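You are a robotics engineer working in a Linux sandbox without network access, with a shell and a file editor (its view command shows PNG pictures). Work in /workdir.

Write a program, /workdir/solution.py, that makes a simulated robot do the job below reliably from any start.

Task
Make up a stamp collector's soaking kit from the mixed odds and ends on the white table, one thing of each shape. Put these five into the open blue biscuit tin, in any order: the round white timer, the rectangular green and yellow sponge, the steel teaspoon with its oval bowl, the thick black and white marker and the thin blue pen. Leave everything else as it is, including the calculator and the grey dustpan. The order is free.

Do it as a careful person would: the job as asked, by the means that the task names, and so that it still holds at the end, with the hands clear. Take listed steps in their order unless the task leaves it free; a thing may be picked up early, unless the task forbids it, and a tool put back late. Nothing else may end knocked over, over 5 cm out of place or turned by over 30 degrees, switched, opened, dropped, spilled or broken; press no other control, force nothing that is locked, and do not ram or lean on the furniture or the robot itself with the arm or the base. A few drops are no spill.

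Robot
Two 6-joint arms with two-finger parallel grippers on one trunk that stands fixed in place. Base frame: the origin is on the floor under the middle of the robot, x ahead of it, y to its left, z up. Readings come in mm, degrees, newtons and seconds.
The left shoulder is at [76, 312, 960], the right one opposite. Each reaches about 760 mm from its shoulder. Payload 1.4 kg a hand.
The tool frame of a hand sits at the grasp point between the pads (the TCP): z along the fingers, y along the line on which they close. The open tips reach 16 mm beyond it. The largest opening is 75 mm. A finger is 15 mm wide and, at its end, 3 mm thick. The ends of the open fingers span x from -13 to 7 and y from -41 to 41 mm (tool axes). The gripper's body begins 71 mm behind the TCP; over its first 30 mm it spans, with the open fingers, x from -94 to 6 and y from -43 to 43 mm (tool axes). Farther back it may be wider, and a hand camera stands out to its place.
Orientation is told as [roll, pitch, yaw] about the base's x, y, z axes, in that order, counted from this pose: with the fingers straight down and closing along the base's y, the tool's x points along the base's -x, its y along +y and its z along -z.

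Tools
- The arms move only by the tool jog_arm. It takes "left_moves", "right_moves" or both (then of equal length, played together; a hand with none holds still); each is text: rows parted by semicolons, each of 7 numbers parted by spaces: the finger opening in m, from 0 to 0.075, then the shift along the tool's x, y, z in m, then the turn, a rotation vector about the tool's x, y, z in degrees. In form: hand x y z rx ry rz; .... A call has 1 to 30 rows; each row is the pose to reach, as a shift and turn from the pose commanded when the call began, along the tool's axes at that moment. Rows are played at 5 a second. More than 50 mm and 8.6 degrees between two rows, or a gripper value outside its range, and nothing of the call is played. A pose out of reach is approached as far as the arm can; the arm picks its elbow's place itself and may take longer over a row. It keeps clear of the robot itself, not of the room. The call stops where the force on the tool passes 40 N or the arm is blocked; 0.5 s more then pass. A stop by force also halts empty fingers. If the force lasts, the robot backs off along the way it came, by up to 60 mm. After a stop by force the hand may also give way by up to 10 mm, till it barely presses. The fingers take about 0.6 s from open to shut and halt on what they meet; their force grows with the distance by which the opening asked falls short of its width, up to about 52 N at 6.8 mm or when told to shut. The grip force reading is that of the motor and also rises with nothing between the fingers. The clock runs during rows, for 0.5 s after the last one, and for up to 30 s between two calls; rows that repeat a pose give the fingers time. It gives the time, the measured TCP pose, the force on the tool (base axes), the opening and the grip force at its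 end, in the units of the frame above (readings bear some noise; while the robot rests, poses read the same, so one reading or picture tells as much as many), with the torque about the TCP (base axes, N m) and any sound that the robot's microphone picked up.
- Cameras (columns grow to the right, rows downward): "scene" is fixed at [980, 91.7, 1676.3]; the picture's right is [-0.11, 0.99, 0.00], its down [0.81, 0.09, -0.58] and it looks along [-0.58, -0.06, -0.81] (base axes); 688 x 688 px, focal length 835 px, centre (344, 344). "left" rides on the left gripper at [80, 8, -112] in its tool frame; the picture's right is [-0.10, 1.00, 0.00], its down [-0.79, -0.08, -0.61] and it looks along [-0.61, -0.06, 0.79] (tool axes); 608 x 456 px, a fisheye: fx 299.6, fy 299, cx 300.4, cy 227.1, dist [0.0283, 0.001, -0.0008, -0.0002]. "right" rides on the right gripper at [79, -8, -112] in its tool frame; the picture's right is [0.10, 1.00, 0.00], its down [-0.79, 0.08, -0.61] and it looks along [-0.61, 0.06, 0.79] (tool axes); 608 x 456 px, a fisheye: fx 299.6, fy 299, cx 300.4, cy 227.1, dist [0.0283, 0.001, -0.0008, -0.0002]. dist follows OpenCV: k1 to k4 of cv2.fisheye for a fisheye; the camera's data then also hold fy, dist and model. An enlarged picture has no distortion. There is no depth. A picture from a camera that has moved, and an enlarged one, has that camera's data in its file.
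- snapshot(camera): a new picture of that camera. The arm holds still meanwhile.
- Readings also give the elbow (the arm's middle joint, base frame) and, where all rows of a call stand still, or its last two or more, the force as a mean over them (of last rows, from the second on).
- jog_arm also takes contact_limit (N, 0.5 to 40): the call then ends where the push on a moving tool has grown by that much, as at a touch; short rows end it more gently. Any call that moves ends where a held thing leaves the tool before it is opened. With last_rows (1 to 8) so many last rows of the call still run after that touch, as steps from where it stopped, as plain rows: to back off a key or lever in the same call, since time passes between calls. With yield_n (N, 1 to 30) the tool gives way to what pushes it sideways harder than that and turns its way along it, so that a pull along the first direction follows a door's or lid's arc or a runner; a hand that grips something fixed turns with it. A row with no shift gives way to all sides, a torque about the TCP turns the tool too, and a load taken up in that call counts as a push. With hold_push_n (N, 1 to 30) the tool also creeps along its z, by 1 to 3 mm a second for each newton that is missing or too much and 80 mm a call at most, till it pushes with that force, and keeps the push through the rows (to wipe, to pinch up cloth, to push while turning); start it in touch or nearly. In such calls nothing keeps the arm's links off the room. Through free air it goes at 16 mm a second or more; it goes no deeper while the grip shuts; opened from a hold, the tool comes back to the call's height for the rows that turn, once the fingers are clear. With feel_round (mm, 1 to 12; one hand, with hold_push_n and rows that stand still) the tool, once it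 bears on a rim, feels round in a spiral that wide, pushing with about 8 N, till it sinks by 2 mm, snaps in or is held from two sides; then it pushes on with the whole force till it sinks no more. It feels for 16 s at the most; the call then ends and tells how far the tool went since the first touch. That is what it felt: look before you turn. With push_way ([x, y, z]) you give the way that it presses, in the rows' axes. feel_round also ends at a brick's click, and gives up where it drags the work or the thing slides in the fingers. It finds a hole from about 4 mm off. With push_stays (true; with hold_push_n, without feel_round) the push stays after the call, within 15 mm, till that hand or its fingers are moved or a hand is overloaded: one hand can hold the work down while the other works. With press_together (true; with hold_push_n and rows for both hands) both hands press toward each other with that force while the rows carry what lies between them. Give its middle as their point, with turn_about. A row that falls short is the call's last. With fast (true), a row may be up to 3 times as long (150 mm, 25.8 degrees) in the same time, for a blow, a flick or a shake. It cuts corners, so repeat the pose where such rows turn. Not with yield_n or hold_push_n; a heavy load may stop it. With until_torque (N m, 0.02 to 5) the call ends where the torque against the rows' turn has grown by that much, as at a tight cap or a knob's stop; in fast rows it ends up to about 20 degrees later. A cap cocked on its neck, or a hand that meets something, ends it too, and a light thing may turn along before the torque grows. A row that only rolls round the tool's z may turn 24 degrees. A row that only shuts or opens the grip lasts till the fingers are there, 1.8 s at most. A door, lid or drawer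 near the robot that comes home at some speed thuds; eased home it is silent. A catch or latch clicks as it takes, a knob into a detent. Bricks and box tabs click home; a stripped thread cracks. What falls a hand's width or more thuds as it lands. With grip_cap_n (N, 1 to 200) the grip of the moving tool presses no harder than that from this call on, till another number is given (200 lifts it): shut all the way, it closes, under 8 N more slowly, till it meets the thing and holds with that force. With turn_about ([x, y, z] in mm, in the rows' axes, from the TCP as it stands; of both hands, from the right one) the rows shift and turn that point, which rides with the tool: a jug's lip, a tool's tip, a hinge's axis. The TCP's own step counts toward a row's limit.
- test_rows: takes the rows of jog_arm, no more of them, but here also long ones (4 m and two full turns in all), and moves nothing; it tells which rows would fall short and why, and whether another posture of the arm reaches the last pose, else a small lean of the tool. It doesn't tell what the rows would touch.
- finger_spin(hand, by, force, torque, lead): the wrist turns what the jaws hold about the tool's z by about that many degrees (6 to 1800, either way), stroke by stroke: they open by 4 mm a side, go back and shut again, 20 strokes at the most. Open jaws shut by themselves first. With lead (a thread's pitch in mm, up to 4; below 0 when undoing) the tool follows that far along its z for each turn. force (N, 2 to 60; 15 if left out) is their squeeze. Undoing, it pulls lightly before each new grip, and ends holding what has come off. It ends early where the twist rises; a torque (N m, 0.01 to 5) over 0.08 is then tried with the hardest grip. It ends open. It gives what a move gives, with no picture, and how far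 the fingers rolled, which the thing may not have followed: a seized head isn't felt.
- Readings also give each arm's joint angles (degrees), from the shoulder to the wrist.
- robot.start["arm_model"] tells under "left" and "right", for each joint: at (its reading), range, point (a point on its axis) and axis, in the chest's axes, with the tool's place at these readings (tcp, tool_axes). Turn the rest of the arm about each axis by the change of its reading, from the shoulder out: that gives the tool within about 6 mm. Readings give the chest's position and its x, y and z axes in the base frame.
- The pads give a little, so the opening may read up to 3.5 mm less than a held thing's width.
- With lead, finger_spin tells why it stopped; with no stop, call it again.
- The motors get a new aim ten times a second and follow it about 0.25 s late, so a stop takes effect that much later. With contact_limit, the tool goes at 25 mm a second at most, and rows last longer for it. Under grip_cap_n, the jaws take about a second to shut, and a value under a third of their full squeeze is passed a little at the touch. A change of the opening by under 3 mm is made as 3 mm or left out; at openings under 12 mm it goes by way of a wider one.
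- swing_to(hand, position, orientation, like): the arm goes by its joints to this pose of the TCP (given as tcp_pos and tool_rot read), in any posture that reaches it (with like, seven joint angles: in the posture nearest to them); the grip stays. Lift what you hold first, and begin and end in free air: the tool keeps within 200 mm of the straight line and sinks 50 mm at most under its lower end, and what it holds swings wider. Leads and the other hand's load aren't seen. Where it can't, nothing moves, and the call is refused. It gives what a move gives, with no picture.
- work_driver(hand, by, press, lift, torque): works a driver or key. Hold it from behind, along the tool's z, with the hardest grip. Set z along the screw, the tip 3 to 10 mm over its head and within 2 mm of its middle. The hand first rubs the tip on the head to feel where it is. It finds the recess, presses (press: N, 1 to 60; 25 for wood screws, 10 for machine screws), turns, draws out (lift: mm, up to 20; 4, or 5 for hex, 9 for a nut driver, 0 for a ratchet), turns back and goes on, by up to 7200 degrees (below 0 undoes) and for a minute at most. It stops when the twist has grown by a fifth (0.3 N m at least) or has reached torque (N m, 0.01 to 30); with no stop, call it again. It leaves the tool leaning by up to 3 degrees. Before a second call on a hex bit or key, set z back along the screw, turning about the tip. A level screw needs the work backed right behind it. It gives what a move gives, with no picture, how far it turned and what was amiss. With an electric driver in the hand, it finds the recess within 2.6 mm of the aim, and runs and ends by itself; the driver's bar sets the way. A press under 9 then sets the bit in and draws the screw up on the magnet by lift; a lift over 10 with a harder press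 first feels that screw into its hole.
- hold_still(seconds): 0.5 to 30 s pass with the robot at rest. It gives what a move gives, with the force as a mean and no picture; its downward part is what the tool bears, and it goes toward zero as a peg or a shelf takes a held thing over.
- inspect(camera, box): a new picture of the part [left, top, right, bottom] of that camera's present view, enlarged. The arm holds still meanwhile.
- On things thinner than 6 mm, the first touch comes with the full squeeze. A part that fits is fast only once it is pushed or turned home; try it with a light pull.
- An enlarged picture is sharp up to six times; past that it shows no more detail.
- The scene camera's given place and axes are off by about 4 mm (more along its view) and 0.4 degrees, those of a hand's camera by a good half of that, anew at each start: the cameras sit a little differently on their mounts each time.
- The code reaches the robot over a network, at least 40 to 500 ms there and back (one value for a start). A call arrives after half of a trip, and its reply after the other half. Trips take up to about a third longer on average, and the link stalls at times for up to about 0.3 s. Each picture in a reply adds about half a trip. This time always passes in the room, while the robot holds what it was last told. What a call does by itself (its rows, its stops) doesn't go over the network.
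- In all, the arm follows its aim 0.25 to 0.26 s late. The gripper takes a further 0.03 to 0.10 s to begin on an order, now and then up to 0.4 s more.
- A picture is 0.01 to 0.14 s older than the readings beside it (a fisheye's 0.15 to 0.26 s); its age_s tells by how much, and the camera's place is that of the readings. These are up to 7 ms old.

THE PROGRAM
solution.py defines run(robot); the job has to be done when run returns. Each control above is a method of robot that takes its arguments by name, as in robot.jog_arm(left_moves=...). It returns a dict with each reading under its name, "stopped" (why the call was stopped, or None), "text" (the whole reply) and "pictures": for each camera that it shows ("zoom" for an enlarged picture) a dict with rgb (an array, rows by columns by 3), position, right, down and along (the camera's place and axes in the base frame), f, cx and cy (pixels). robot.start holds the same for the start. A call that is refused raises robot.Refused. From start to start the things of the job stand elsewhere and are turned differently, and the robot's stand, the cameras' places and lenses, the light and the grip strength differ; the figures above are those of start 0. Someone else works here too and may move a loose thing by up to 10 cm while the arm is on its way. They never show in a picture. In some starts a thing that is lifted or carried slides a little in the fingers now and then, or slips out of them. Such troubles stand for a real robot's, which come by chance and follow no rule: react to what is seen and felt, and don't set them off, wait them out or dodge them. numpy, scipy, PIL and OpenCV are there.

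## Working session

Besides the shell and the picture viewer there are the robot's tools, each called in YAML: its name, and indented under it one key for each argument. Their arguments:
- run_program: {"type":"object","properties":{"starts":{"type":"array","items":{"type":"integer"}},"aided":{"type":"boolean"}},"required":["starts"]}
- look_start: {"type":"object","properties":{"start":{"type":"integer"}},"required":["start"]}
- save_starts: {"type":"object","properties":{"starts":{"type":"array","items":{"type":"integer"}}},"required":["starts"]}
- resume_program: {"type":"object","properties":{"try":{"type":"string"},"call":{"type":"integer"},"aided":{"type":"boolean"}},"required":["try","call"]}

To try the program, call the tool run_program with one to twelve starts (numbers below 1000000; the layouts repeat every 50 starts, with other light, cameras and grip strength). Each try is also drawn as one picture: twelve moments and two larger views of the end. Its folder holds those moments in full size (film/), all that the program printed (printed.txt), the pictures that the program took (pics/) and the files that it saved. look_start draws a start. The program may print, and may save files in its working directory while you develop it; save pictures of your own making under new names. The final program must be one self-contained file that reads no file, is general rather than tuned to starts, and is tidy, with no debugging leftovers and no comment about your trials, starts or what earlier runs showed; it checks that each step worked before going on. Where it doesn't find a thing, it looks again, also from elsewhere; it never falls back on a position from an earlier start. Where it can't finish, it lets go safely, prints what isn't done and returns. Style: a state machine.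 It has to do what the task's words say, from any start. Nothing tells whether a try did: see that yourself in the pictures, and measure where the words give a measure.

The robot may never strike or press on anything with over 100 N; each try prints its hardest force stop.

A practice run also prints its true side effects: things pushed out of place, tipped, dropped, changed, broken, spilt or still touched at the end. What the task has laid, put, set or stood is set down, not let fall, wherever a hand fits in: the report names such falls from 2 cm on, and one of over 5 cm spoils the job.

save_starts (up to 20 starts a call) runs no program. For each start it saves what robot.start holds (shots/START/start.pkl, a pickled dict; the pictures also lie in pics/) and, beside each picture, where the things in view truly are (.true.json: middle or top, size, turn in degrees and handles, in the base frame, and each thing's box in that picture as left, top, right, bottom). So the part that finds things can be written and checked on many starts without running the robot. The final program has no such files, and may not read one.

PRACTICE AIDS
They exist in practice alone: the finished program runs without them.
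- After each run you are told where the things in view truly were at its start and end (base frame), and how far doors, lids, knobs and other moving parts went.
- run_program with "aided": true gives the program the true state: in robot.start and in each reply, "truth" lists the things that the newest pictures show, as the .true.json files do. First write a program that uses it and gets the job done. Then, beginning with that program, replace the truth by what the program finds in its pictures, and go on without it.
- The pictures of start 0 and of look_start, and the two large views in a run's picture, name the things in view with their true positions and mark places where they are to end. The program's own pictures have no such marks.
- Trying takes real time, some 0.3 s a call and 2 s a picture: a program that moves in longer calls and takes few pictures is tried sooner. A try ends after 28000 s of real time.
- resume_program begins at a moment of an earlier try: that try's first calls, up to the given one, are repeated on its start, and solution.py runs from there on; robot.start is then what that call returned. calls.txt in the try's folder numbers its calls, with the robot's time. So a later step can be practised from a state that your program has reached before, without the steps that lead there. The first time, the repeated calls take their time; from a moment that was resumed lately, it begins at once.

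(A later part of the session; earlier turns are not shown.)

```bash
cd /workdir && cat src/d_body.py src/e_world.py
```

```text
# ---------------------------------------------------------------- the hand's form, in tool axes

# Cuts through a finger from its tip to its root: z, the x of its slanted edge, its thickness.
FINGER = np.array([(15.6, -5.3, 2.9), (4, -16.2, 4.9), (-12, -26.8, 7.9), (-25, -35.2, 13.5),
                   (-35, -41.3, 17.6), (-45, -62, 21.9), (-55, -96, 25), (-68, -96, 25)])
FINGER_BACK = 6.1
FULL_OPENING = 75.0
PAD = np.array([0.0, 0.0, 8.0])
WRIST = np.array([[-44.0, 0.0, -166.5]])
MOTOR = grid((-72, -16), (-30, 30), (-190, -84))


def finger_edge(gap, side, slanted, outer):
    """One of the four long edges of a finger, from its tip to its root."""
    z, edge, thickness = FINGER.T
    return np.c_[np.where(slanted, edge, FINGER_BACK), side * (gap / 2 + outer * thickness), z]


def finger_edges(gap, side):
    return np.array([finger_edge(gap, side, slanted, outer) for slanted in (0, 1) for outer in (0, 1)])


def fingertips(gap):
    return np.vstack([finger_edges(gap, side)[:, 0] for side in (-1, 1)])


def hand_bodies(gap):
    """The convex parts of a hand that its own camera sees."""
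    pieces = [finger_edges(gap, side)[:, i:i + 2].reshape(-1, 3) for side in (-1, 1) for i in range(len(FINGER) - 1)]
    cuts = np.linspace(-1, 1, 6) * max(gap / 2 + 25, 45)
    return pieces + [grid((-96, 7), cuts[i:i + 2], (-84, -63)) for i in range(5)] + [MOTOR]


def hand_points(gap):
    """Points on the edges by which a hand could touch something, and on the line between its fingertips."""
    fingers = [wire(edge, 6.0) for side in (-1, 1) for edge in finger_edges(gap, side)]
    fingers.append(wire(np.array([(0, -gap / 2, FINGER[0, 0]), (0, gap / 2, FINGER[0, 0])]), 3.0))
    rims = [wire(np.array([(-94, -43, z), (7, -43, z), (7, 43, z), (-94, 43, z), (-94, -43, z)]), 9.0)
            for z in (-62, -84)]
    stalk = grid(range(-16, 75, 9), (-14, 14), (-113,))
    camera = grid((70, 80, 90, 101), (-23, 0, 23), (-135, -120, -104))
    return np.vstack(fingers + rims + [stalk, camera, MOTOR, lathe((70, 0))[::4] + WRIST])


def finger_offset(view, gap):
    """How far the fingers lie from where a view in tool axes expects them."""
    points, normals = [], []
    for side in (-1, 1):
        corners = np.vstack([finger_edge(gap, side, 0, 1)[6::-1], finger_edge(gap, side, 0, 0)[:1],
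                             finger_edge(gap, side, 1, 0)[:5]])
        steps = np.repeat(np.diff(corners, axis=0), 4, axis=0)
        points.append(np.repeat(corners[:-1], 4, axis=0) + steps * (np.arange(len(steps))[:, None] % 4 + 0.5) / 4)
        normals.append(side * unit(np.cross(points[-1] - view.eye, steps)))
    points, normals, offset = np.vstack(points), np.vstack(normals), np.zeros(3)
    for reach in (7.0, 6.0, 4.0, 3.0, 2.0, 1.5):
        gaps, strength, seen = edges(view, Outline(Part(None, "finger", 1.0), points + offset, normals), reach)
        weights = ramp(strength, 0.3, 0.6) * seen / (1 + (3 * gaps / reach) ** 2)
        weighted = normals.T * weights
        offset += np.linalg.solve(weighted @ normals + 0.06 * np.eye(3), weighted @ gaps - 0.06 * offset)
    return offset


# ---------------------------------------------------------------- the arms' reach

SHOULDERS = {"left": np.array([60.0, 300.0, 960.0]), "right": np.array([60.0, -300.0, 960.0])}
SHOULDER_OFFSET, UPPER_ARM, FOREARM, WRIST_LINK = 20.0, 264.0, 252.0, 73.7


def bearing(side, point):
    return np.degrees(np.arctan2(point[..., 1] - SHOULDERS[side][1], point[..., 0] - SHOULDERS[side][0]))


def posture(side, tool):
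    """The wrist's bearing, distance and height from the shoulder, then the hand's tilt, side lean and roll."""
    wrist = apply(tool, WRIST)[..., 0, :]
    azimuth, offset = bearing(side, wrist), wrist - SHOULDERS[side]
    angles = Rotation.from_matrix(turn("z", -azimuth) @ tool[..., :3, :3] @ FINGERS_DOWN).as_euler("YXZ", degrees=True)
    place = np.stack([azimuth, np.hypot(offset[..., 0], offset[..., 1]), offset[..., 2]], -1)
    return np.concatenate([place, angles * [-1, 1, 1]], -1)


def tool_in(side, postures):
    azimuth, distance, height = np.moveaxis(postures[..., :3], -1, 0)
    around = turn("z", azimuth)
    rotation = around @ turn("YXZ", postures[..., 3:] * [-1, 1, 1]) @ FINGERS_DOWN
    wrist = SHOULDERS[side] + distance[..., None] * around[..., 0] + height[..., None] * UP
    return pose(rotation, wrist - rotation @ WRIST[0])


def slack(side, tool):
    """Roughly how many mm a pose lies inside the arm's reach and joint ranges."""
    _, distance, height, tilt, lean, roll = np.moveaxis(posture(side, tool), -1, 0)
    out = distance - SHOULDER_OFFSET - WRIST_LINK * np.sin(np.radians(tilt))
    up = height + WRIST_LINK * np.cos(np.radians(tilt))
    span = np.hypot(out, up)
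    bend = np.arccos(np.clip((FOREARM ** 2 + span ** 2 - UPPER_ARM ** 2) / (2 * FOREARM * span), -1, 1))
    wrist_angle = 76 + np.degrees(np.arctan2(up, out) - bend) - tilt
    return np.min([UPPER_ARM + FOREARM - 4 - span, out - 150,
                   3 * (87 - wrist_angle), 3 * (80 - abs(lean)), 3 * (116 - abs(roll))], axis=0)


def drawn_in(side, postures):
    """The postures with the wrist brought nearer to the shoulder where it is out of reach."""
    postures = postures.copy()
    for _ in range(3):
        beyond = np.clip(3 - slack(side, tool_in(side, postures)), 0, 15)
        postures[..., 1] -= beyond * (postures[..., 1] > 350)
    return postures
# ---------------------------------------------------------------- keeping track of the table

KIT = (SPOON, PEN, SPONGE, MARKER, TIMER)
BULKY = (SPONGE, TIMER)  # they may lie on top of the others
LANDMARKS = (TIN, SPONGE, TIMER, MARKER, PEN, PAN, SPOON)  # the surest first
SHAPES = (FUNNEL, *LANDMARKS)
MOUTH = TIN.parts[0].points
TIN_RADIUS, TIN_FLOOR, PAN_FLOOR = 95.0, 4.0, 3.5
MAP_CELL = 4.0

# Standard deviations of twists (three angles, three shifts).
ERROR_AT_START = {"left": (3.5, 3.5, 3, 5, 5, 5), "right": (3.5, 3.5, 3, 5, 5, 5), "scene": (0.4, 0.4, 0.4, 5, 5, 7)}
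ERROR_PER_ROW = np.array([0.3, 0.3, 0.25, 1.2, 1.2, 1.2])
SIGHTING_NOISE = np.array([0.4, 0.4, 0.4, 0.6, 0.6, 0.8])
NEWLY_FOUND = np.array([1.0, 1.0, 30, 40, 40, 1.2])
SEARCH_SPREAD = np.array([1.5, 1.5, 20, 20, 20, 1.5])
JUST_LAID = np.array([3.0, 3.0, 8, 8, 8, 2.5])
JOSTLED = np.array([0.0, 0.0, 2, 8, 8, 0])
ON_A_HEAP = np.array([5.0, 5.0, 20, 20, 20, 6.0])
CERTAIN = 0.8  # a match that needs no closer look

# A picture with the told pose of what carries its camera, the camera's pose on that, and the camera's way to take one.
Shot = namedtuple("Shot", "camera view told mount take")


def square(at, reach):
    """The corners of an area around a pose."""
    return at[:2, 3] + [[-reach], [reach]]


def spin_range(shape, middle=0.0, reach=180.0):
    """The turns about z at which a shape is looked for."""
    if not shape.period:
        return [middle]
    reach = min(reach, shape.period / 2)
    return middle + np.arange(-np.floor(reach / 6), np.floor(reach / 6) + 1) * 6


class World:
    """A Kalman filter over the things' poses and the errors of the arms' readings and of the scene camera.

    An arm's error is a twist of its hand, in axes that turn with the arm.
    """

    def __init__(self):
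        self.at = {}
        self.form = {thing: thing for thing in SHAPES}  # the way up that each thing lies
        self.touched = set()                            # the things that may have tipped over or fallen
        self.failed_grips = []                          # the poses of the hand
        self.error = {camera: np.zeros(6) for camera in ERROR_AT_START}
        self.slot = {key: slice(6 * i, 6 * i + 6) for i, key in enumerate((*SHAPES, *self.error))}
        self.covariance = np.zeros((6 * len(self.slot),) * 2)
        for camera, spread in ERROR_AT_START.items():
            self.loosen(camera, spread)
        self.map_size = np.ceil((WORK_AREA[1] - WORK_AREA[0]) / MAP_CELL).astype(int)
        self.bare = np.zeros(self.map_size, bool)

    def loosen(self, key, spread):
        self.covariance[self.slot[key], self.slot[key]] += np.diag(np.square(spread))

    def put(self, thing, at, spread):
        self.at[thing] = at
        self.covariance[self.slot[thing], :] = self.covariance[:, self.slot[thing]] = 0.0
        self.loosen(thing, spread)

    def in_tin(self, point):
        return TIN in self.at and np.linalg.norm(point[:2] - self.at[TIN][:2, 3]) < TIN_RADIUS

    def packed(self, thing):
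        return thing in KIT and thing in self.at and self.in_tin(self.at[thing][:3, 3])

    def contents(self):
        return [thing for thing in KIT if self.packed(thing)]

    def floor(self, point):
        """The height of what a thing of the kit would lie on at a point."""
        if self.in_tin(point):
            return TABLE + TIN_FLOOR
        if PAN in self.at:
            x, y, _ = apply(inverse(self.at[PAN]), point[None])[0]
            if -153 < x < 62 and abs(y) < 122:
                return TABLE + PAN_FLOOR * ramp(x, -153, -125)
        return TABLE

    # -- readings and true poses

    @staticmethod
    def error_axes(camera, told):
        if camera == "scene":
            return np.eye(6)
        return np.kron(np.eye(2), turn("z", bearing(camera, apply(told, WRIST)[..., 0, :])))

    def corrected(self, camera, told):
        """The true pose of a hand or of the scene camera."""
        return nudged(told, self.error_axes(camera, told) @ self.error[camera])

    def as_read(self, side, tool):
        """The reading at which a hand truly has a pose."""
        told = tool
        for _ in range(2):
            told = nudged(tool, -self.error_axes(side, told) @ self.error[side])
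        return told

    def slack(self, side, tool):
        return slack(side, self.as_read(side, tool))

    # -- the filter

    def sensitivity(self, shot, thing):
        """How the state moves the pose at which a thing appears in a shot."""
        carried = np.eye(6)
        carried[3:, :3] = np.radians(np.cross(np.eye(3), self.at[thing][:3, 3] - shot.told[:3, 3]).T)
        rows = np.zeros((6, len(self.covariance)))
        rows[:, self.slot[thing]] = np.eye(6)
        rows[:, self.slot[shot.camera]] = -carried @ self.error_axes(shot.camera, shot.told)
        return rows

    def absorb(self, shot, thing, sighting, gate=np.inf):
        """Updates the state by a sighting, unless it is too unlikely."""
        q, rows = np.linalg.qr(sighting.rows)
        surprise = q.T @ sighting.gaps - rows @ twist_between(sighting.pose, self.at[thing])
        model = rows @ self.sensitivity(shot, thing)
        expected = model @ self.covariance @ model.T + rows * SIGHTING_NOISE ** 2 @ rows.T + np.eye(len(rows))
        if surprise @ np.linalg.solve(expected, surprise) > gate:
            return False
        gain = np.linalg.solve(expected, model @ self.covariance).T
        step = gain @ surprise
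        self.covariance -= gain @ expected @ gain.T
        for key in self.at:
            self.at[key] = nudged(self.at[key], step[self.slot[key]])
        for key in self.error:
            self.error[key] += step[self.slot[key]]
        return True

    def relocate(self, shot, thing, form, sighting):
        """Starts afresh with a thing that is new or has been moved; what is in the tin goes with the tin."""
        position = sighting.pose[:3, 3]
        if thing is TIN and TIN in self.at:
            shift = (position - self.at[TIN][:3, 3]) * [1, 1, 0]
            for content in self.contents():
                self.put(content, shifted(self.at[content], shift), JUST_LAID)
        if thing in KIT and self.in_tin(position):
            self.put(thing, sighting.pose, ON_A_HEAP)
        else:
            height = self.floor(position) if thing in KIT else TABLE
            self.put(thing, flat_pose(*position[:2], height, yaw_of(sighting.pose)), NEWLY_FOUND)
        self.form[thing] = form
        self.absorb(shot, thing, sighting)

    # -- finding things in a shot

    def view_of(self, shot):
        return shot.view.seen_from(self.corrected(shot.camera, shot.told) @ shot.mount)

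    def view_toward(self, shot, thing):
        """The view with what stands in front of a known thing masked out."""
        view = self.view_of(shot)
        distance = np.linalg.norm(self.at[thing][:3, 3] - view.eye)
        if self.packed(thing):
            view.open *= view.cover(apply(self.at[TIN], MOUTH), 1)
        for other in {TIN, *BULKY} & set(self.at) - {thing}:
            nested = TIN in (thing, other) and (self.packed(thing) or self.packed(other))
            if not nested and np.linalg.norm(self.at[other][:3, 3] - view.eye) < distance:
                view.block(self.form[other].points(self.at[other]), 2)
        return view

    def guesses(self, shot, view, thing, reversible):
        """Likely apparent poses of a known thing, each with the spread that is left about it."""
        at, form, model = self.at[thing], self.form[thing], self.sensitivity(shot, thing)
        doubt = model @ self.covariance @ model.T + np.diag(SIGHTING_NOISE ** 2)
        ray = at[:3, 3] - view.eye
        level = np.c_[np.zeros((3, 2)), [0, 0, 1], np.eye(3, 2) * [[1], [1], [0]], np.r_[-ray[:2] / ray[2], 0]]
        level = level if form.period else level[:2]
        expected = level @ doubt @ level.T
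        gain = np.linalg.solve(expected + 2 * np.eye(len(level)), level @ doubt).T
        spread = 2 * np.sqrt(np.diag(doubt))
        yield at, spread
        if reversible and form in (PEN, MARKER):
            yield at @ flat_pose(2 * form.parts[0].points[:, 0].mean(), 0.0, 0.0, 180), spread
        reach = 3 * np.sqrt(np.diag(expected)[:2, None].T) + 8
        for found in candidates(view, form, at[:2, 3] + [[-1], [1]] * reach, at[2, 3],
                                spin_range(form, yaw_of(at), 1.5 * spread[2]))[:2]:
            offset = np.r_[found[:2, 3] - at[:2, 3], wrapped(yaw_of(found) - yaw_of(at))]
            yield nudged(at, gain @ offset[:len(level)]), spread

    def hangs(self, shot, thing, tips):
        """Whether a thing appears lifted and against one of the fingertips, rather than where it lay."""
        view, at, form = self.view_toward(shot, thing), self.at[thing], self.form[thing]
        lift = tips[:, 2].min() + PAD[2] - at[2, 3] - form.size[2]
        guesses = shifted(at, grid((-6, 6), (-6, 6), (0, lift)))
        best = max((fit(view, form, guess, ON_A_HEAP) for guess in guesses), key=lambda s: s.merit)
        touching = view.read(view.cover(form.points(best.pose), 14), view.project(tips)[None]).any()
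        return touching and best.beats(0.8 * form.sure) and best.pose[2, 3] - at[2, 3] > 0.55 * lift

    def track(self, shot, thing, may_have_moved):
        """Looks for a thing near where it should be, and tells whether it is there."""
        view, at, form = self.view_toward(shot, thing), self.at[thing], self.form[thing]
        border = np.vstack([outline.points for outline in outlines(form, at, view.eye, 6.0)])
        if view.read(view.open, view.project(border)[None]).mean() < 0.25 or view.pixel_size(at[:3, 3]) > 2.2:
            return False
        guesses = self.guesses(shot, view, thing, may_have_moved)
        best = max((fit(view, form, *guess) for guess in guesses), key=lambda s: s.merit)
        if best.beats(0.8 * form.sure) and self.absorb(shot, thing, best, gate=35.0):
            return True
        if not best.beats(max(form.sure, 0.65)):
            return False
        self.loosen(shot.camera, ERROR_AT_START[shot.camera])  # it may be the camera that has moved
        if may_have_moved:
            self.relocate(shot, thing, form, best)
        return may_have_moved

    def hunches(self, shot, thing, forms, area, inside, margin):
        """The likeliest forms and sightings of a thing all over an area, inside the tin or outside it."""
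        view = self.view_of(shot)
        if inside:
            view.open *= view.cover(apply(self.at[TIN], MOUTH), 1)
        for other, at in self.at.items():
            nested = (other is TIN and inside) or (thing is TIN and self.packed(other))
            see_into = other is PAN and thing is not SPOON  # the pan's bright edges look like a spoon's handle
            beneath = inside and thing in BULKY and other in KIT and other not in BULKY
            if other is not thing and not (nested or see_into or beneath):
                for part in self.form[other].parts:
                    view.block(apply(at, part.points), 1)
        found, spread = [], ON_A_HEAP if inside else SEARCH_SPREAD
        for form in forms:
            for at in candidates(view, form, area, TABLE + inside * TIN_FLOOR, spin_range(form))[:6]:
                if thing in KIT:
                    at = shifted(at, (self.floor(at[:3, 3]) - at[2, 3]) * UP)
                sighting = fit(view, form, fit(view, form, at, spread).pose, spread)
                where = sighting.pose[:3, 3]
                in_place = thing not in KIT or self.in_tin(where) == inside
                clear = view.pixel_size(where) < 2.0 and view.shows(form.parts[0].points, sighting.pose) > 0.3
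                if in_place and clear and sighting.beats(form.sure + margin):
                    found.append((form, sighting))
        return sorted(found, key=lambda item: 0.7 * item[0].sure - item[1].merit)

    def search(self, shot, thing, area, inside):
        """Looks for a thing inside or outside the tin, enlarging what is doubtful. Tells whether it was found."""
        unlikely = self.packed(thing) and not inside if thing in KIT else thing in self.at
        margin = 0.15 * unlikely
        forms = (thing, *OTHER_FORMS.get(thing, ())) if thing in self.touched else (thing,)
        for form, sighting in self.hunches(shot, thing, forms, area, inside, margin - 0.17)[:3]:
            source = shot
            if thing in KIT and sighting.match < CERTAIN + margin:
                source = shot.take(self.view_of(shot).box_around(form.points(sighting.pose)), shot.view.white)
                closer = self.hunches(source, thing, (form,), square(sighting.pose, 25), inside, margin)
                sighting = closer[0][1] if closer else None
            if sighting and sighting.beats(form.sure + margin):
                self.relocate(source, thing, form, sighting)
                return True
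        return False

    def observe(self, shot, on_table=(), in_tin=()):
        """Updates the known things by a shot and searches it for the named ones. Gives those that it shows."""
        named = (*on_table, *in_tin)
        seen = {thing for thing in LANDMARKS if thing in self.at and self.track(shot, thing, thing in named)}
        for thing in SHAPES:
            searches = []
            if thing in on_table and (thing not in seen or self.packed(thing)):
                if thing in self.at and not self.packed(thing):
                    searches.append((square(self.at[thing], 110), False))
                searches.append((WORK_AREA, False))
            if thing in in_tin and thing not in seen and TIN in self.at:
                searches.append((square(self.at[TIN], TIN_RADIUS), True))
            if any(self.search(shot, thing, area, inside) for area, inside in searches):
                seen.add(thing)
        if len(seen) >= 2 and TIN in self.at:
            self.note_bare_table(self.view_of(shot))
        return seen

    def take_away(self, thing):
        """Forgets where a thing lay. The gap that it made in the bare table closes."""
        cells = np.round((self.form[thing].points(self.at.pop(thing))[:, :2] - WORK_AREA[0]) / MAP_CELL)
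        bare = self.bare.astype(np.uint8)
        footprint = cv2.fillConvexPoly(np.zeros_like(bare), cv2.convexHull(cells[:, ::-1].astype(np.int32)), 1)
        self.bare |= (cv2.dilate(footprint, disc(5)) & cv2.morphologyEx(bare, cv2.MORPH_CLOSE, disc(8))) > 0

    def note_bare_table(self, view):
        spots = WORK_AREA[0] + MAP_CELL * grid(*map(range, self.map_size))
        points = np.c_[spots, np.full(len(spots), TABLE)].reshape(*self.map_size, 3)
        near = np.linalg.norm(points - view.eye, axis=2) < min(2.0 * view.picture["f"], 2.5 * (view.eye[2] - TABLE))
        light = near & (view.read(view.cues["table"][0] * view.open, view.project(points)) > 0.7)
        _, patches = cv2.connectedComponents(cv2.erode(light.astype(np.uint8), np.ones((3, 3))))
        beside_tin = np.linalg.norm(points[..., :2] - self.at[TIN][:2, 3], axis=2) < TIN_RADIUS + 50
        table = np.isin(patches, patches[beside_tin & (patches > 0)])
        self.bare |= cv2.dilate(table.astype(np.uint8), np.ones((3, 3))) > 0


def take_picture(robot, camera, box=None):
    if box:
        return robot.inspect(camera=camera, box=box)["pictures"]["zoom"]
    return robot.snapshot(camera=camera)["pictures"][camera]


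class SceneCamera:
    def __init__(self, robot, world):
        self.robot, self.world = robot, world

    def shot(self, box=None, white=None, picture=None):
        view = View(picture or take_picture(self.robot, "scene", box), white)
        return Shot("scene", view, view.camera, np.eye(4), self.shot)

    def look(self, on_table=(), in_tin=(), picture=None):
        return self.world.observe(self.shot(picture=picture), on_table, in_tin)
```

```bash
cd /workdir && cat src/f_plan.py src/g_arm.py
```

```text
# ---------------------------------------------------------------- planning grips and places

@dataclass(frozen=True)
class Handling:
    width: float     # where it is gripped
    gaps: tuple      # the finger gaps between which it is held
    openings: tuple  # of the fingers as they come down around it, the usual one first
    force: float     # of the squeeze, in N
    offsets: tuple   # grip points along its length, clear of steps such as a cap's edge
    height: float    # of its long axis
    tips: float      # how high above its bottom the fingertips stay
    bank: float      # how far the hand may well lean along its closing line
    edge: float      # how far aside of its long axis it touches the ground when it leans
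    spot: tuple      # its place in the tin, away from the shoulder and to the left
    leeway: float    # how far from that place it may well lie

    @property
    def release(self):
        return min(self.width + 13, FULL_OPENING)


FLAT_SPONGE = Handling(62, (20, 68), (75,), 7, (-26, 0, 26), 16, 7, 12, 31, (0, 28), 5)
HANDLING = {
    PEN: Handling(10, (3, 16), (34, 22), 30, (-32, -12, 0, 12, 32), 5, 0, 24, 0, (0, -26), 10),
    MARKER: Handling(17, (9, 24), (38, 28, 22), 30, (-36, -18, -1, 39), 8.5, 0, 28, 0, (0, -40), 10),
    SPOON: Handling(5, (1.2, 12), (34, 20), 30, (-26, -2), 8, 0, 12, 8, (0, -50), 10),
    SPONGE: FLAT_SPONGE,
    SPONGE_UPSIDE_DOWN: FLAT_SPONGE,
    SPONGE_ON_EDGE: Handling(30, (8, 36), (60, 46), 7, (-26, 0, 26), 42, 30, 12, 15, (0, 58), 10),
    TIMER: Handling(62, (52, 68), (75,), 30, (0,), 15, 6, 4, 31, (2, 28), 30),
    TIMER_ON_SIDE: Handling(62, (52, 68), (75,), 30, (-14,), 31, 18, 16, 0, (2, 28), 10),
}
HIGHEST_FALL, HIGHEST_HEAP = 44.0, 57.0
PITCHES = (4, 10, 16, 22, 28, 34, 40, 46)
CORNER_BANK, CORNER_OPENING, CORNER_STANDOFF = 28, 29, 32
STEEP_BANK = 32  # beyond it the fingertips hardly get past the middle of a rod that lies free


class Grip(namedtuple("Grip", "cost side tool held opening standoff")):
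    """The hand's pose, the gripped thing's pose in tool axes, and how far the hand comes in along its fingers."""

    @property
    def entry(self):
        """The pose to which the hand comes straight down."""
        return shifted(self.tool, -self.standoff * self.tool[:3, 2])


# at: where the thing comes to rest. fall: how far above that it is let go.
Place = namedtuple("Place", "cost tool at fall")
Move = namedtuple("Move", "grip to_tin")


def solid_pieces(shape):
    """Convex pieces of a thing that a hand or a carried thing could meet."""
    if shape is TIN:
        ring = lathe((TIN_RADIUS + 1, 85))
        return [np.array(pair) for pair in zip(ring, np.roll(ring, 1, axis=0))]
    if shape is PAN:
        wall = wire(np.array([(-153, 121, 3), (10, 121, 45), (61, 121, 45)]), 20.0)
        walls = [wall[i:i + 2] * (1, side, 1) for side in (-1, 1) for i in range(len(wall) - 1)]
        return walls + [mirrored((48, 121, 46), (62, 121, 46)), PAN.parts[1].points]
    if shape is FUNNEL:
        return [lathe((66, 145))]
    if shape is PEN:
        return [rod(5, (-71, 2), (-58, 5), (71, 5))]
    return [part.points for part in shape.parts]


def underside(shape):
    """Points all over the bottom of a thing."""
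    length, width, _ = shape.size
    if not shape.period:
        return lathe((width / 2, 0), (width / 3, 0), (width / 6, 0))[::3]
    if shape is SPOON:
        return np.vstack([grid(np.linspace(-70, 20, 12), (-3, 3), (0,)), lathe((14, 2), stretch=1.62, at=46)[::4]])
    return grid(np.linspace(-length / 2, length / 2, 14), np.linspace(-width / 2, width / 2, 2 + width // 12), (0,))


class Relief:
    """The height of everything known around a point."""

    def __init__(self, world, centre, reach, cell, without=None):
        self.corner, self.cell = np.asarray(centre[:2]) - reach, cell
        self.grown = {0: np.zeros((int(2 * reach / cell),) * 2, np.float32)}
        pieces = [apply(at, piece) for thing, at in world.at.items() if thing is not without
                  for piece in solid_pieces(world.form[thing])]
        for piece in sorted(pieces, key=lambda piece: piece[:, 2].max()):
            cv2.fillConvexPoly(self.grown[0], cv2.convexHull(self.cells(piece)[:, ::-1].copy()), piece[:, 2].max())

    def cells(self, points):
        return np.round((points[..., :2] - self.corner) / self.cell).astype(np.int32)

    def heights(self, points, margin):
        """The height of the highest thing within a margin of each point."""
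        if margin not in self.grown:
            self.grown[margin] = cv2.dilate(self.grown[0], disc(round(margin / self.cell)))
        cells = np.clip(self.cells(points), 0, len(self.grown[0]) - 1)
        return self.grown[margin][cells[..., 0], cells[..., 1]]

    def lift(self, points, margin):
        """How far each cloud of points has to rise to pass over everything with a margin."""
        return (self.heights(points, margin) - points[..., 2]).max(-1)


def reach_cost(slack_left):
    return np.where(slack_left < 0, np.inf, 4 * ramp(slack_left, 26, 0) ** 2)


def held_pose(shape, flip, pitch, offset):
    """Where a thing lies in a hand that grips it at a pitch, facing along it or (flipped) against it."""
    handling = HANDLING[shape]
    rotation = turn("ZY", np.stack(np.broadcast_arrays(flip, -np.asarray(pitch)), -1)) @ FINGERS_DOWN
    position = np.multiply.outer(offset, (1.0, 0, 0)) - rotation @ PAD
    position[..., 2] = handling.tips - (rotation @ fingertips(0).T)[..., 2, :].min(-1)
    return inverse(pose(rotation, position))


def banked(shape, banks):
    """Rolls of a thing about its long axis."""
    axis = shifted(np.eye(4), HANDLING[shape].height * UP)
    return axis @ pose(turn("x", banks), np.zeros(3)) @ inverse(axis)


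def grips(world, side, thing):
    """The ways in which a hand can grip a thing, the best first."""
    at, form = world.at[thing], world.form[thing]
    handling = HANDLING[form]
    steps = 2.2 * handling.bank // 4
    spins = (yaw_of(at),) if form.period else bearing(side, at[:3, 3]) + np.arange(-80, 100, 10)
    banks = 4 * np.arange(-steps, steps + 1)
    spin, flip, pitch, offset, bank = grid(spins, (0, 180), PITCHES, handling.offsets, banks).T
    held = held_pose(form, flip, pitch, offset)
    base = np.maximum(world.floor(at[:3, 3]), at[2, 3] - 3)
    leaning = flat_pose(*at[:2, 3], base, spin) @ banked(form, bank)
    tool = leaning @ inverse(held)
    rise = base + handling.tips - apply(tool, fingertips(handling.width))[..., 2].min(-1)
    tool = shifted(tool, leaning[:, :3, 2] * (rise / leaning[:, 2, 2])[:, None])

    cost = reach_cost(world.slack(side, tool)) + 3 * (bank / max(handling.bank, 12)) ** 2 + (offset / 28) ** 2
    cost += ((pitch - 16) / 30) ** 2 + (posture(side, tool)[:, 5] / 110) ** 2
    failures = sum(np.linalg.norm(apply(tool - failed, WRIST), axis=(1, 2)) < 30 for failed in world.failed_grips)
    cost += np.maximum(failures - 1, 0)  # one failure may be chance
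    relief, found = Relief(world, at[:3, 3], 280.0, 1.0, without=thing), []
    for opening, standoff in [(opening, 0) for opening in handling.openings] + [(CORNER_OPENING, CORNER_STANDOFF)]:
        hand = hand_points(opening)
        if standoff:  # into a corner the fingers feel their way
            hand = np.vstack([hand - standoff * UP, hand[hand[:, 2] < -standoff]])
            extra = np.where((abs(bank) >= CORNER_BANK) & (opening > handling.width), 2.0, np.inf)
        else:
            extra = np.where(abs(bank) <= 1.6 * handling.bank, 3.0 * (abs(bank) > STEEP_BANK), np.inf)
        usable = np.flatnonzero(np.isfinite(cost + extra))
        points = apply(tool[usable], hand)
        total = (cost + extra)[usable] + (handling.openings[0] - opening) / 6
        for margin, price in ((0, np.inf), (2, 4.0), (4, 3.0), (7, 1.5), (12, 0.7)):
            total += np.where(relief.lift(points, margin) > 1 - margin / 2, price, 0.0)
        found += [Grip(c, side, tool[i], held[i], opening, standoff) for c, i in zip(total, usable) if np.isfinite(c)]
    return sorted(found, key=lambda grip: grip.cost)


def best_place(world, side, shape, held, poses, banks, cost, relief, opening):
    """Picks among level poses of a thing on a floor, with the hand's banks and the costs so far, and lifts it clear."""
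    below = apply(poses, underside(shape))
    floor = poses[0, 2, 3]
    support = np.maximum(relief.heights(below, 0), floor)
    rest = (support - below[..., 2]).max(-1)
    lift = np.maximum(rest, relief.lift(below, 4))
    uneven = (support < support.max(-1, keepdims=True) - 4).mean(-1)
    cost = cost + rest / 25 + uneven * (30 if shape is TIMER else 2) + 1.2 * (relief.lift(below, 9) > lift + 20)
    settled = np.percentile(support, 30, axis=-1) - floor
    settled *= (shape.size[1] > 40) & (rest < HIGHEST_HEAP)  # else it may roll or topple off what is below it
    lift += HANDLING[shape].edge * abs(np.sin(np.radians(banks)))
    tool = shifted(poses, lift[:, None] * UP) @ banked(shape, banks) @ inverse(held)
    above = shifted(tool, (80 - lift[:, None]) * UP)
    cost += reach_cost(np.minimum(world.slack(side, tool), world.slack(side, above) + 10))
    chosen = np.argsort(cost + (lift - settled) / 8)[:4000]
    poses, tool, cost, lift, settled = (values[chosen] for values in (poses, tool, cost, lift, settled))

    points = apply(tool, hand_points(opening))
    extra = np.maximum(np.maximum(relief.lift(points, 5), floor - 2 - points[..., 2].min(-1)), 0)
    fall = lift + extra - settled
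    cost += fall / 10 + np.maximum(fall - 12, 0) / 2 + 1.5 * (relief.lift(points, 10) > extra + 10)
    cost[fall > HIGHEST_FALL] = np.inf
    i = np.argmin(cost)
    return Place(cost[i], shifted(tool[i], extra[i] * UP), shifted(poses[i], settled[i] * UP), fall[i])


def facing(held):
    """The turn about z from a held thing's length to the way that the hand points."""
    return yaw_of(inverse(held) @ pose(FINGERS_DOWN, np.zeros(3)))


def place_in_tin(world, side, shape, held, relief):
    handling, centre = HANDLING[shape], world.at[TIN][:3, 3]
    tin = flat_pose(*centre[:2], TABLE + TIN_FLOOR, bearing(side, centre))
    steps = np.arange(-66, 67, 4)
    x, y, swing, lean = grid(steps, steps, (-40, -24, -12, 0, 12, 24, 40), (0, 0.4, 0.7, 1)).T
    poses = flat_pose(x, y, 0.0, swing - facing(held))
    outward = -np.sign(np.sum(poses[:, :2, 1] * poses[:, :2, 3], axis=1))
    banks = -outward * lean * handling.bank
    inside = np.linalg.norm(apply(poses, underside(shape))[..., :2], axis=-1).max(-1) < TIN_RADIUS - 4
    cost = np.hypot(x - handling.spot[0], y - handling.spot[1]) / handling.leeway
    cost += abs(swing) / (16 if shape.period else 60) + 0.8 * lean
    poses, banks, cost = tin @ poses[inside], banks[inside], cost[inside]
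    return best_place(world, side, shape, held, poses, banks, cost, relief, handling.release)


def place_for_relay(world, side, shape, held, relief):
    """A place on the bare table from which the right hand can take a thing on to the tin."""
    centre = world.at[TIN][:3, 3]
    x, y, heading = grid(np.arange(320, 600, 12), np.arange(-320, 120, 14), np.arange(-180, 180, 12)).T
    poses = flat_pose(x, y, TABLE, heading)
    bare = cv2.distanceTransform(np.pad(world.bare[1:-1, 1:-1], 1).astype(np.uint8), cv2.DIST_L2, 3) * MAP_CELL
    cells = np.round((apply(poses, underside(shape)[::3])[..., :2] - WORK_AREA[0]) / MAP_CELL).astype(int)
    room = bare[np.clip(cells[..., 0], 0, len(bare) - 1), np.clip(cells[..., 1], 0, bare.shape[1] - 1)].min(-1)
    poses, room = poses[room > 10], room[room > 10]
    if not len(poses):
        return Place(np.inf, None, None, 0.0)
    pitch = np.clip((np.linalg.norm(centre[:2] - SHOULDERS["right"][:2]) - 440) / 4.5, 16, 42)
    onward = []
    for flip in (0, 180):
        tool = poses @ inverse(held_pose(shape, flip, pitch, 0.0))
        crowded = relief.lift(apply(tool, hand_points(FULL_OPENING)[::4]), 14) > 0
        roll = posture("right", tool)[:, 5]
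        onward.append(reach_cost(world.slack("right", tool) - 10) + (roll / 70) ** 2 + 6 * crowded)
    roll = posture(side, poses @ inverse(held))[:, 5]
    cost = np.min(onward, axis=0) + 5 * ramp(room, 50, 10) ** 2 + (roll / 110) ** 2
    cost += 2.5 * (shape is MARKER) * poses[:, 1, 0] ** 2  # lying along the table's near edge, it could roll over it
    return best_place(world, side, shape, held, poses, np.zeros(len(poses)), cost, relief, FULL_OPENING)


def plan_place(world, side, thing, held, to_tin):
    reach, cell, planner = (280.0, 1.0, place_in_tin) if to_tin else (460.0, 2.0, place_for_relay)
    relief = Relief(world, world.at[TIN][:3, 3], reach, cell, without=thing)
    return planner(world, side, world.form[thing], held, relief)


def plan_move(world, thing, tin_allowed, relay_allowed):
    """The grip to use next, and whether it takes the thing to the tin or only to a relay place."""
    options = {side: grips(world, side, thing) for side in SHOULDERS}
    best, best_cost, tried = None, np.inf, set()
    for grip in options["right"] if tin_allowed else ():
        kind = np.round(grip.held[[0, 0, 2], [2, 3, 3]] if world.form[thing].period else abs(grip.held[0, 2:3]), 2)
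        if tuple(kind) not in tried and grip.cost < best_cost:
            tried.add(tuple(kind))
            cost = grip.cost + plan_place(world, "right", thing, grip.held, True).cost
            if cost < best_cost:
                best, best_cost = Move(grip, True), cost
    best_cost = best.grip.cost - 3 if best else np.inf
    for grip in options["left"][:4] + options["right"][:3] if relay_allowed else ():
        if grip.cost < best_cost:
            cost = grip.cost + plan_place(world, grip.side, thing, grip.held, False).cost / 4
            if cost < best_cost:
                best, best_cost = Move(grip, False), cost
    return best
# ---------------------------------------------------------------- moving an arm

PARKED = {"left": np.array([40.0, 300, 230, 10, 0, 0]), "right": np.array([-40.0, 300, 230, 10, 0, 0])}
ROWS_PER_CALL = 24
UNSEEN_CLUTTER = 25.0
STICKING = 26.0    # the most that joint friction swallows of a move
LIGHT_TOUCH = 5.0  # how far the command may lie beyond what the hand touches
LOWEST_EYE = TABLE + 105  # from lower down, a hand's camera sees flat things too much from the side
WELL_IN_VIEW = 50.0       # a thing that lies farther along the tool's x runs out of the picture
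HELD_SPREAD = np.array([1.0, 4, 1.5, 1.5, 1, 1.5])
SWINGS = (-10, 10, -20, 20, -32, 32, -45, 45)


class Trouble(Exception):
    """A step didn't work."""


class Arm:
    """One arm with its gripper and camera. Moves are counted from where it is read to be, so its lag cancels."""

    def __init__(self, robot, side, world):
        self.robot, self.side, self.world = robot, side, world
        self.opening = FULL_OPENING
        self.load, self.held = None, None  # the form of the thing in the hand, and its pose in tool axes
        self.parked = side == "left"
        self.note(robot.start)
        view = View(robot.start["pictures"][side])
        self.told_mount = inverse(self.reading) @ view.camera
        self.mount = shifted(self.told_mount, -finger_offset(view.seen_from(self.told_mount), self.gap))

    def note(self, reply):
        self.reading = pose(turn("xyz", reply[f"{self.side}_tool_rot"]) @ FINGERS_DOWN, reply[f"{self.side}_tcp_pos"])
        self.gap = reply[f"{self.side}_finger_gap"]

    @property
    def tool(self):
        return self.world.corrected(self.side, self.reading)

    @property
    def tips(self):
        return apply(self.tool, fingertips(self.gap))

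    def points(self):
        """Points on the hand and on what it holds, with room for that to slide down, in tool axes."""
        hand = hand_points(max(self.gap, self.opening))
        if not self.load:
            return hand
        return np.vstack([hand, apply(self.held, underside(self.load) - self.load.size[2] / 4 * UP)])

    # -- seeing

    def shot(self, box=None, white=None, picture=None):
        """A picture in tool axes, with the hand masked out. The pose of the held thing is measured in it."""
        view = View(picture or take_picture(self.robot, self.side, box), white)
        self.reading = view.camera @ inverse(self.told_mount)
        view = view.seen_from(self.mount)
        for part in hand_bodies(self.gap):
            view.block(part)
        if self.load:
            self.find_load(view)
            view.block(self.load.points(self.held))
        return Shot(self.side, view, self.reading, self.mount, self.shot)

    def look(self, on_table=(), in_tin=(), picture=None):
        return self.world.observe(self.shot(picture=picture), on_table, in_tin)

    def find_load(self, view):
        """Measures how the held thing lies. It may have slid down, or swung about the pads."""
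        about_pads, unmoved = shifted(self.held, -PAD), shifted(np.eye(4), PAD)
        shape = self.load.moved(about_pads)
        guesses = [shifted(unmoved, -slide * self.held[:3, 2]) for slide in range(7, shape.size[2] - 15, 7)]
        guesses += [pose(turn("y", swing), PAD) for swing in SWINGS if shape.period]
        still, *moved = (fit(view, shape, guess, HELD_SPREAD) for guess in (unmoved, *guesses))
        best = max(moved, key=lambda sighting: sighting.merit)
        best = best if best.merit > still.merit + 0.1 else still
        if best.beats(shape.sure):
            self.held = best.pose @ about_pads

    # -- moving

    def play(self, path, **options):
        """Plays a chain of readings that begins with the present one."""
        self.parked = False
        for first in range(0, len(path) - 1, ROWS_PER_CALL):
            steps = inverse(path[first]) @ path[first + 1:first + 1 + ROWS_PER_CALL]
            rows = np.c_[np.full(len(steps), self.opening / 1000), steps[:, :3, 3] / 1000,
                         Rotation.from_matrix(steps[:, :3, :3]).as_rotvec(degrees=True)]
            text = ";".join(" ".join(f"{value:.5f}" for value in row) for row in rows)
            reply = self.robot.jog_arm(**{f"{self.side}_moves": text}, **options)
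            self.note(reply)
            if reply["stopped"]:
                raise Trouble(f"the {self.side} arm was stopped: {reply['stopped']}")

    def follow(self, postures, step):
        """Goes through postures, as far as it can reach, in rows of about a step's length."""
        postures = np.vstack([posture(self.side, self.reading), drawn_in(self.side, postures)])
        tools = tool_in(self.side, postures)
        turns = np.degrees(Rotation.from_matrix((inverse(tools[:-1]) @ tools[1:])[:, :3, :3]).magnitude())
        turns = np.maximum(turns, abs(np.diff(postures[:, [0, 3, 4, 5]], axis=0)).max(1))
        lengths = np.linalg.norm(np.diff(tools[:, :3, 3], axis=0), axis=1)
        run = np.r_[0, np.cumsum(np.maximum(lengths / step, turns / 6.5) + 1e-6)]
        rows = np.linspace(0, run[-1], int(run[-1]) + 2)
        self.play(tool_in(self.side, np.stack([np.interp(rows, run, column) for column in postures.T], 1)))
        self.world.loosen(self.side, ERROR_PER_ROW * np.sqrt(run[-1] * step / 30))

    def posture_for(self, tool):
        return posture(self.side, self.world.as_read(self.side, tool))

    def glide(self, tool, step=20.0):
        self.follow(self.posture_for(tool)[None], step)

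    def rise(self, height):
        """Straight up until the TCP is at a height."""
        goal = shifted(self.tool, (height - self.tool[2, 3]) * UP)
        for _ in range(4):
            if self.tool[2, 3] < height - 6:
                self.glide(goal)

    def travel(self, goal):
        """Goes to a pose, over all that lies between."""
        relief = Relief(self.world, (self.tool[:3, 3] + goal[:3, 3]) / 2, 600.0, 3.0)
        postures = np.linspace(posture(self.side, self.reading), self.posture_for(goal), 25)
        points = apply(self.world.corrected(self.side, tool_in(self.side, postures)), self.points())
        ground = TABLE + UNSEEN_CLUTTER * (np.linalg.norm(goal[:2, 3] - self.tool[:2, 3]) > 70)
        lifts = np.maximum(np.maximum(relief.heights(points, 18), ground) + 22 - points[..., 2], 0).max(-1)
        lifts = np.max([np.pad(lifts, 2)[i:i + len(lifts)] for i in range(5)], axis=0)
        self.rise(self.tool[2, 3] + lifts[0])
        postures[:, 2] += lifts
        postures[0] = posture(self.side, self.reading)
        self.follow(postures[1:], 28.0 if self.load else 38.0)
        for _ in range(3):
            miss = twist_between(self.tool, goal)
            if np.linalg.norm(miss[3:]) > 9 or np.linalg.norm(miss[:3]) > 3:
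                self.glide(goal)

    def hover_over(self, tool, clearance):
        """The pose above another from which the hand can come straight down to it."""
        relief = Relief(self.world, tool[:3, 3], 300.0, 2.0)
        points = apply(tool, self.points())
        lift = (np.maximum(relief.heights(points, 22), TABLE) - points[..., 2]).max()
        return shifted(tool, max(lift + clearance, 0.0) * UP)

    def vantage_over(self, tool, target, clearance):
        """A hover over a pose, drawn back as far as is needed to have a target point well in the picture."""
        hover = self.hover_over(tool, clearance)
        hover = shifted(hover, max(LOWEST_EYE - (hover @ self.mount)[2, 3], 0.0) * UP)
        too_far = max((target - hover[:3, 3]) @ hover[:3, 0] - WELL_IN_VIEW, 0.0)
        back = hover[:3, 0] * [1, 1, 0]
        return self.hover_over(shifted(hover, too_far * back / (back @ back)), clearance)

    def is_over(self, tool, aside, turned):
        """Whether the hand is straight above a pose, or as near to that as it can reach."""
        above = drawn_in(self.side, self.posture_for(shifted(tool, (self.tool - tool)[2, 3] * UP)))
        return np.less(separation(self.reading, tool_in(self.side, above)), (aside, turned)).all()

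    def lower(self, goal, overrun, up=UP):
        """Comes down in steps to a pose, and by overrun beyond it, until it touches. Gives the height that is left."""
        def height():
            return (self.tool - goal)[:3, 3] @ up

        start, missing = height(), 0.0
        if np.linalg.norm((self.tool - goal)[:3, 3] - start * up) > 5:
            self.glide(shifted(goal, start * up))
            start = height()
        for _ in range(24):
            before = height()
            if before < 1.0 - overrun:
                break
            step = min(max(before / 2.5, 4.0), 16.0, max(before + overrun, 2.0))
            self.glide(shifted(goal, (before - step) * up), 10.0)
            gained = before - height()
            missing = missing + step - max(gained, 0.0) if gained < 0.5 * step else 0.0
            moving = start - height() > 4.0
            if missing > (np.clip(2 * before, LIGHT_TOUCH, STICKING) if moving else STICKING):
                break
        if missing > 2 * LIGHT_TOUCH:
            self.glide(shifted(self.tool, (missing - LIGHT_TOUCH) * up))
        return height()

    def holds(self, form):
        least, most = HANDLING[form].gaps
        return least < self.gap < most

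    def set_fingers(self, opening, **options):
        self.opening = opening
        self.play(np.array([self.reading] * 3), **options)

    def let_go(self, form):
        """Opens the fingers no wider than is needed."""
        self.load = None
        self.set_fingers(min(max(HANDLING[form].release, self.gap + 10, self.opening), FULL_OPENING))

    def ease_up(self, height):
        """Rises, slowly at first so that nothing comes along."""
        self.glide(shifted(self.tool, np.clip(height - self.tool[2, 3], 0, 40) * UP), 7.0)
        self.rise(height)

    def withdraw(self, height):
        self.ease_up(height)
        self.set_fingers(FULL_OPENING)

    def park(self):
        if not self.parked:
            self.travel(self.world.corrected(self.side, tool_in(self.side, PARKED[self.side])))
            self.parked = True
```

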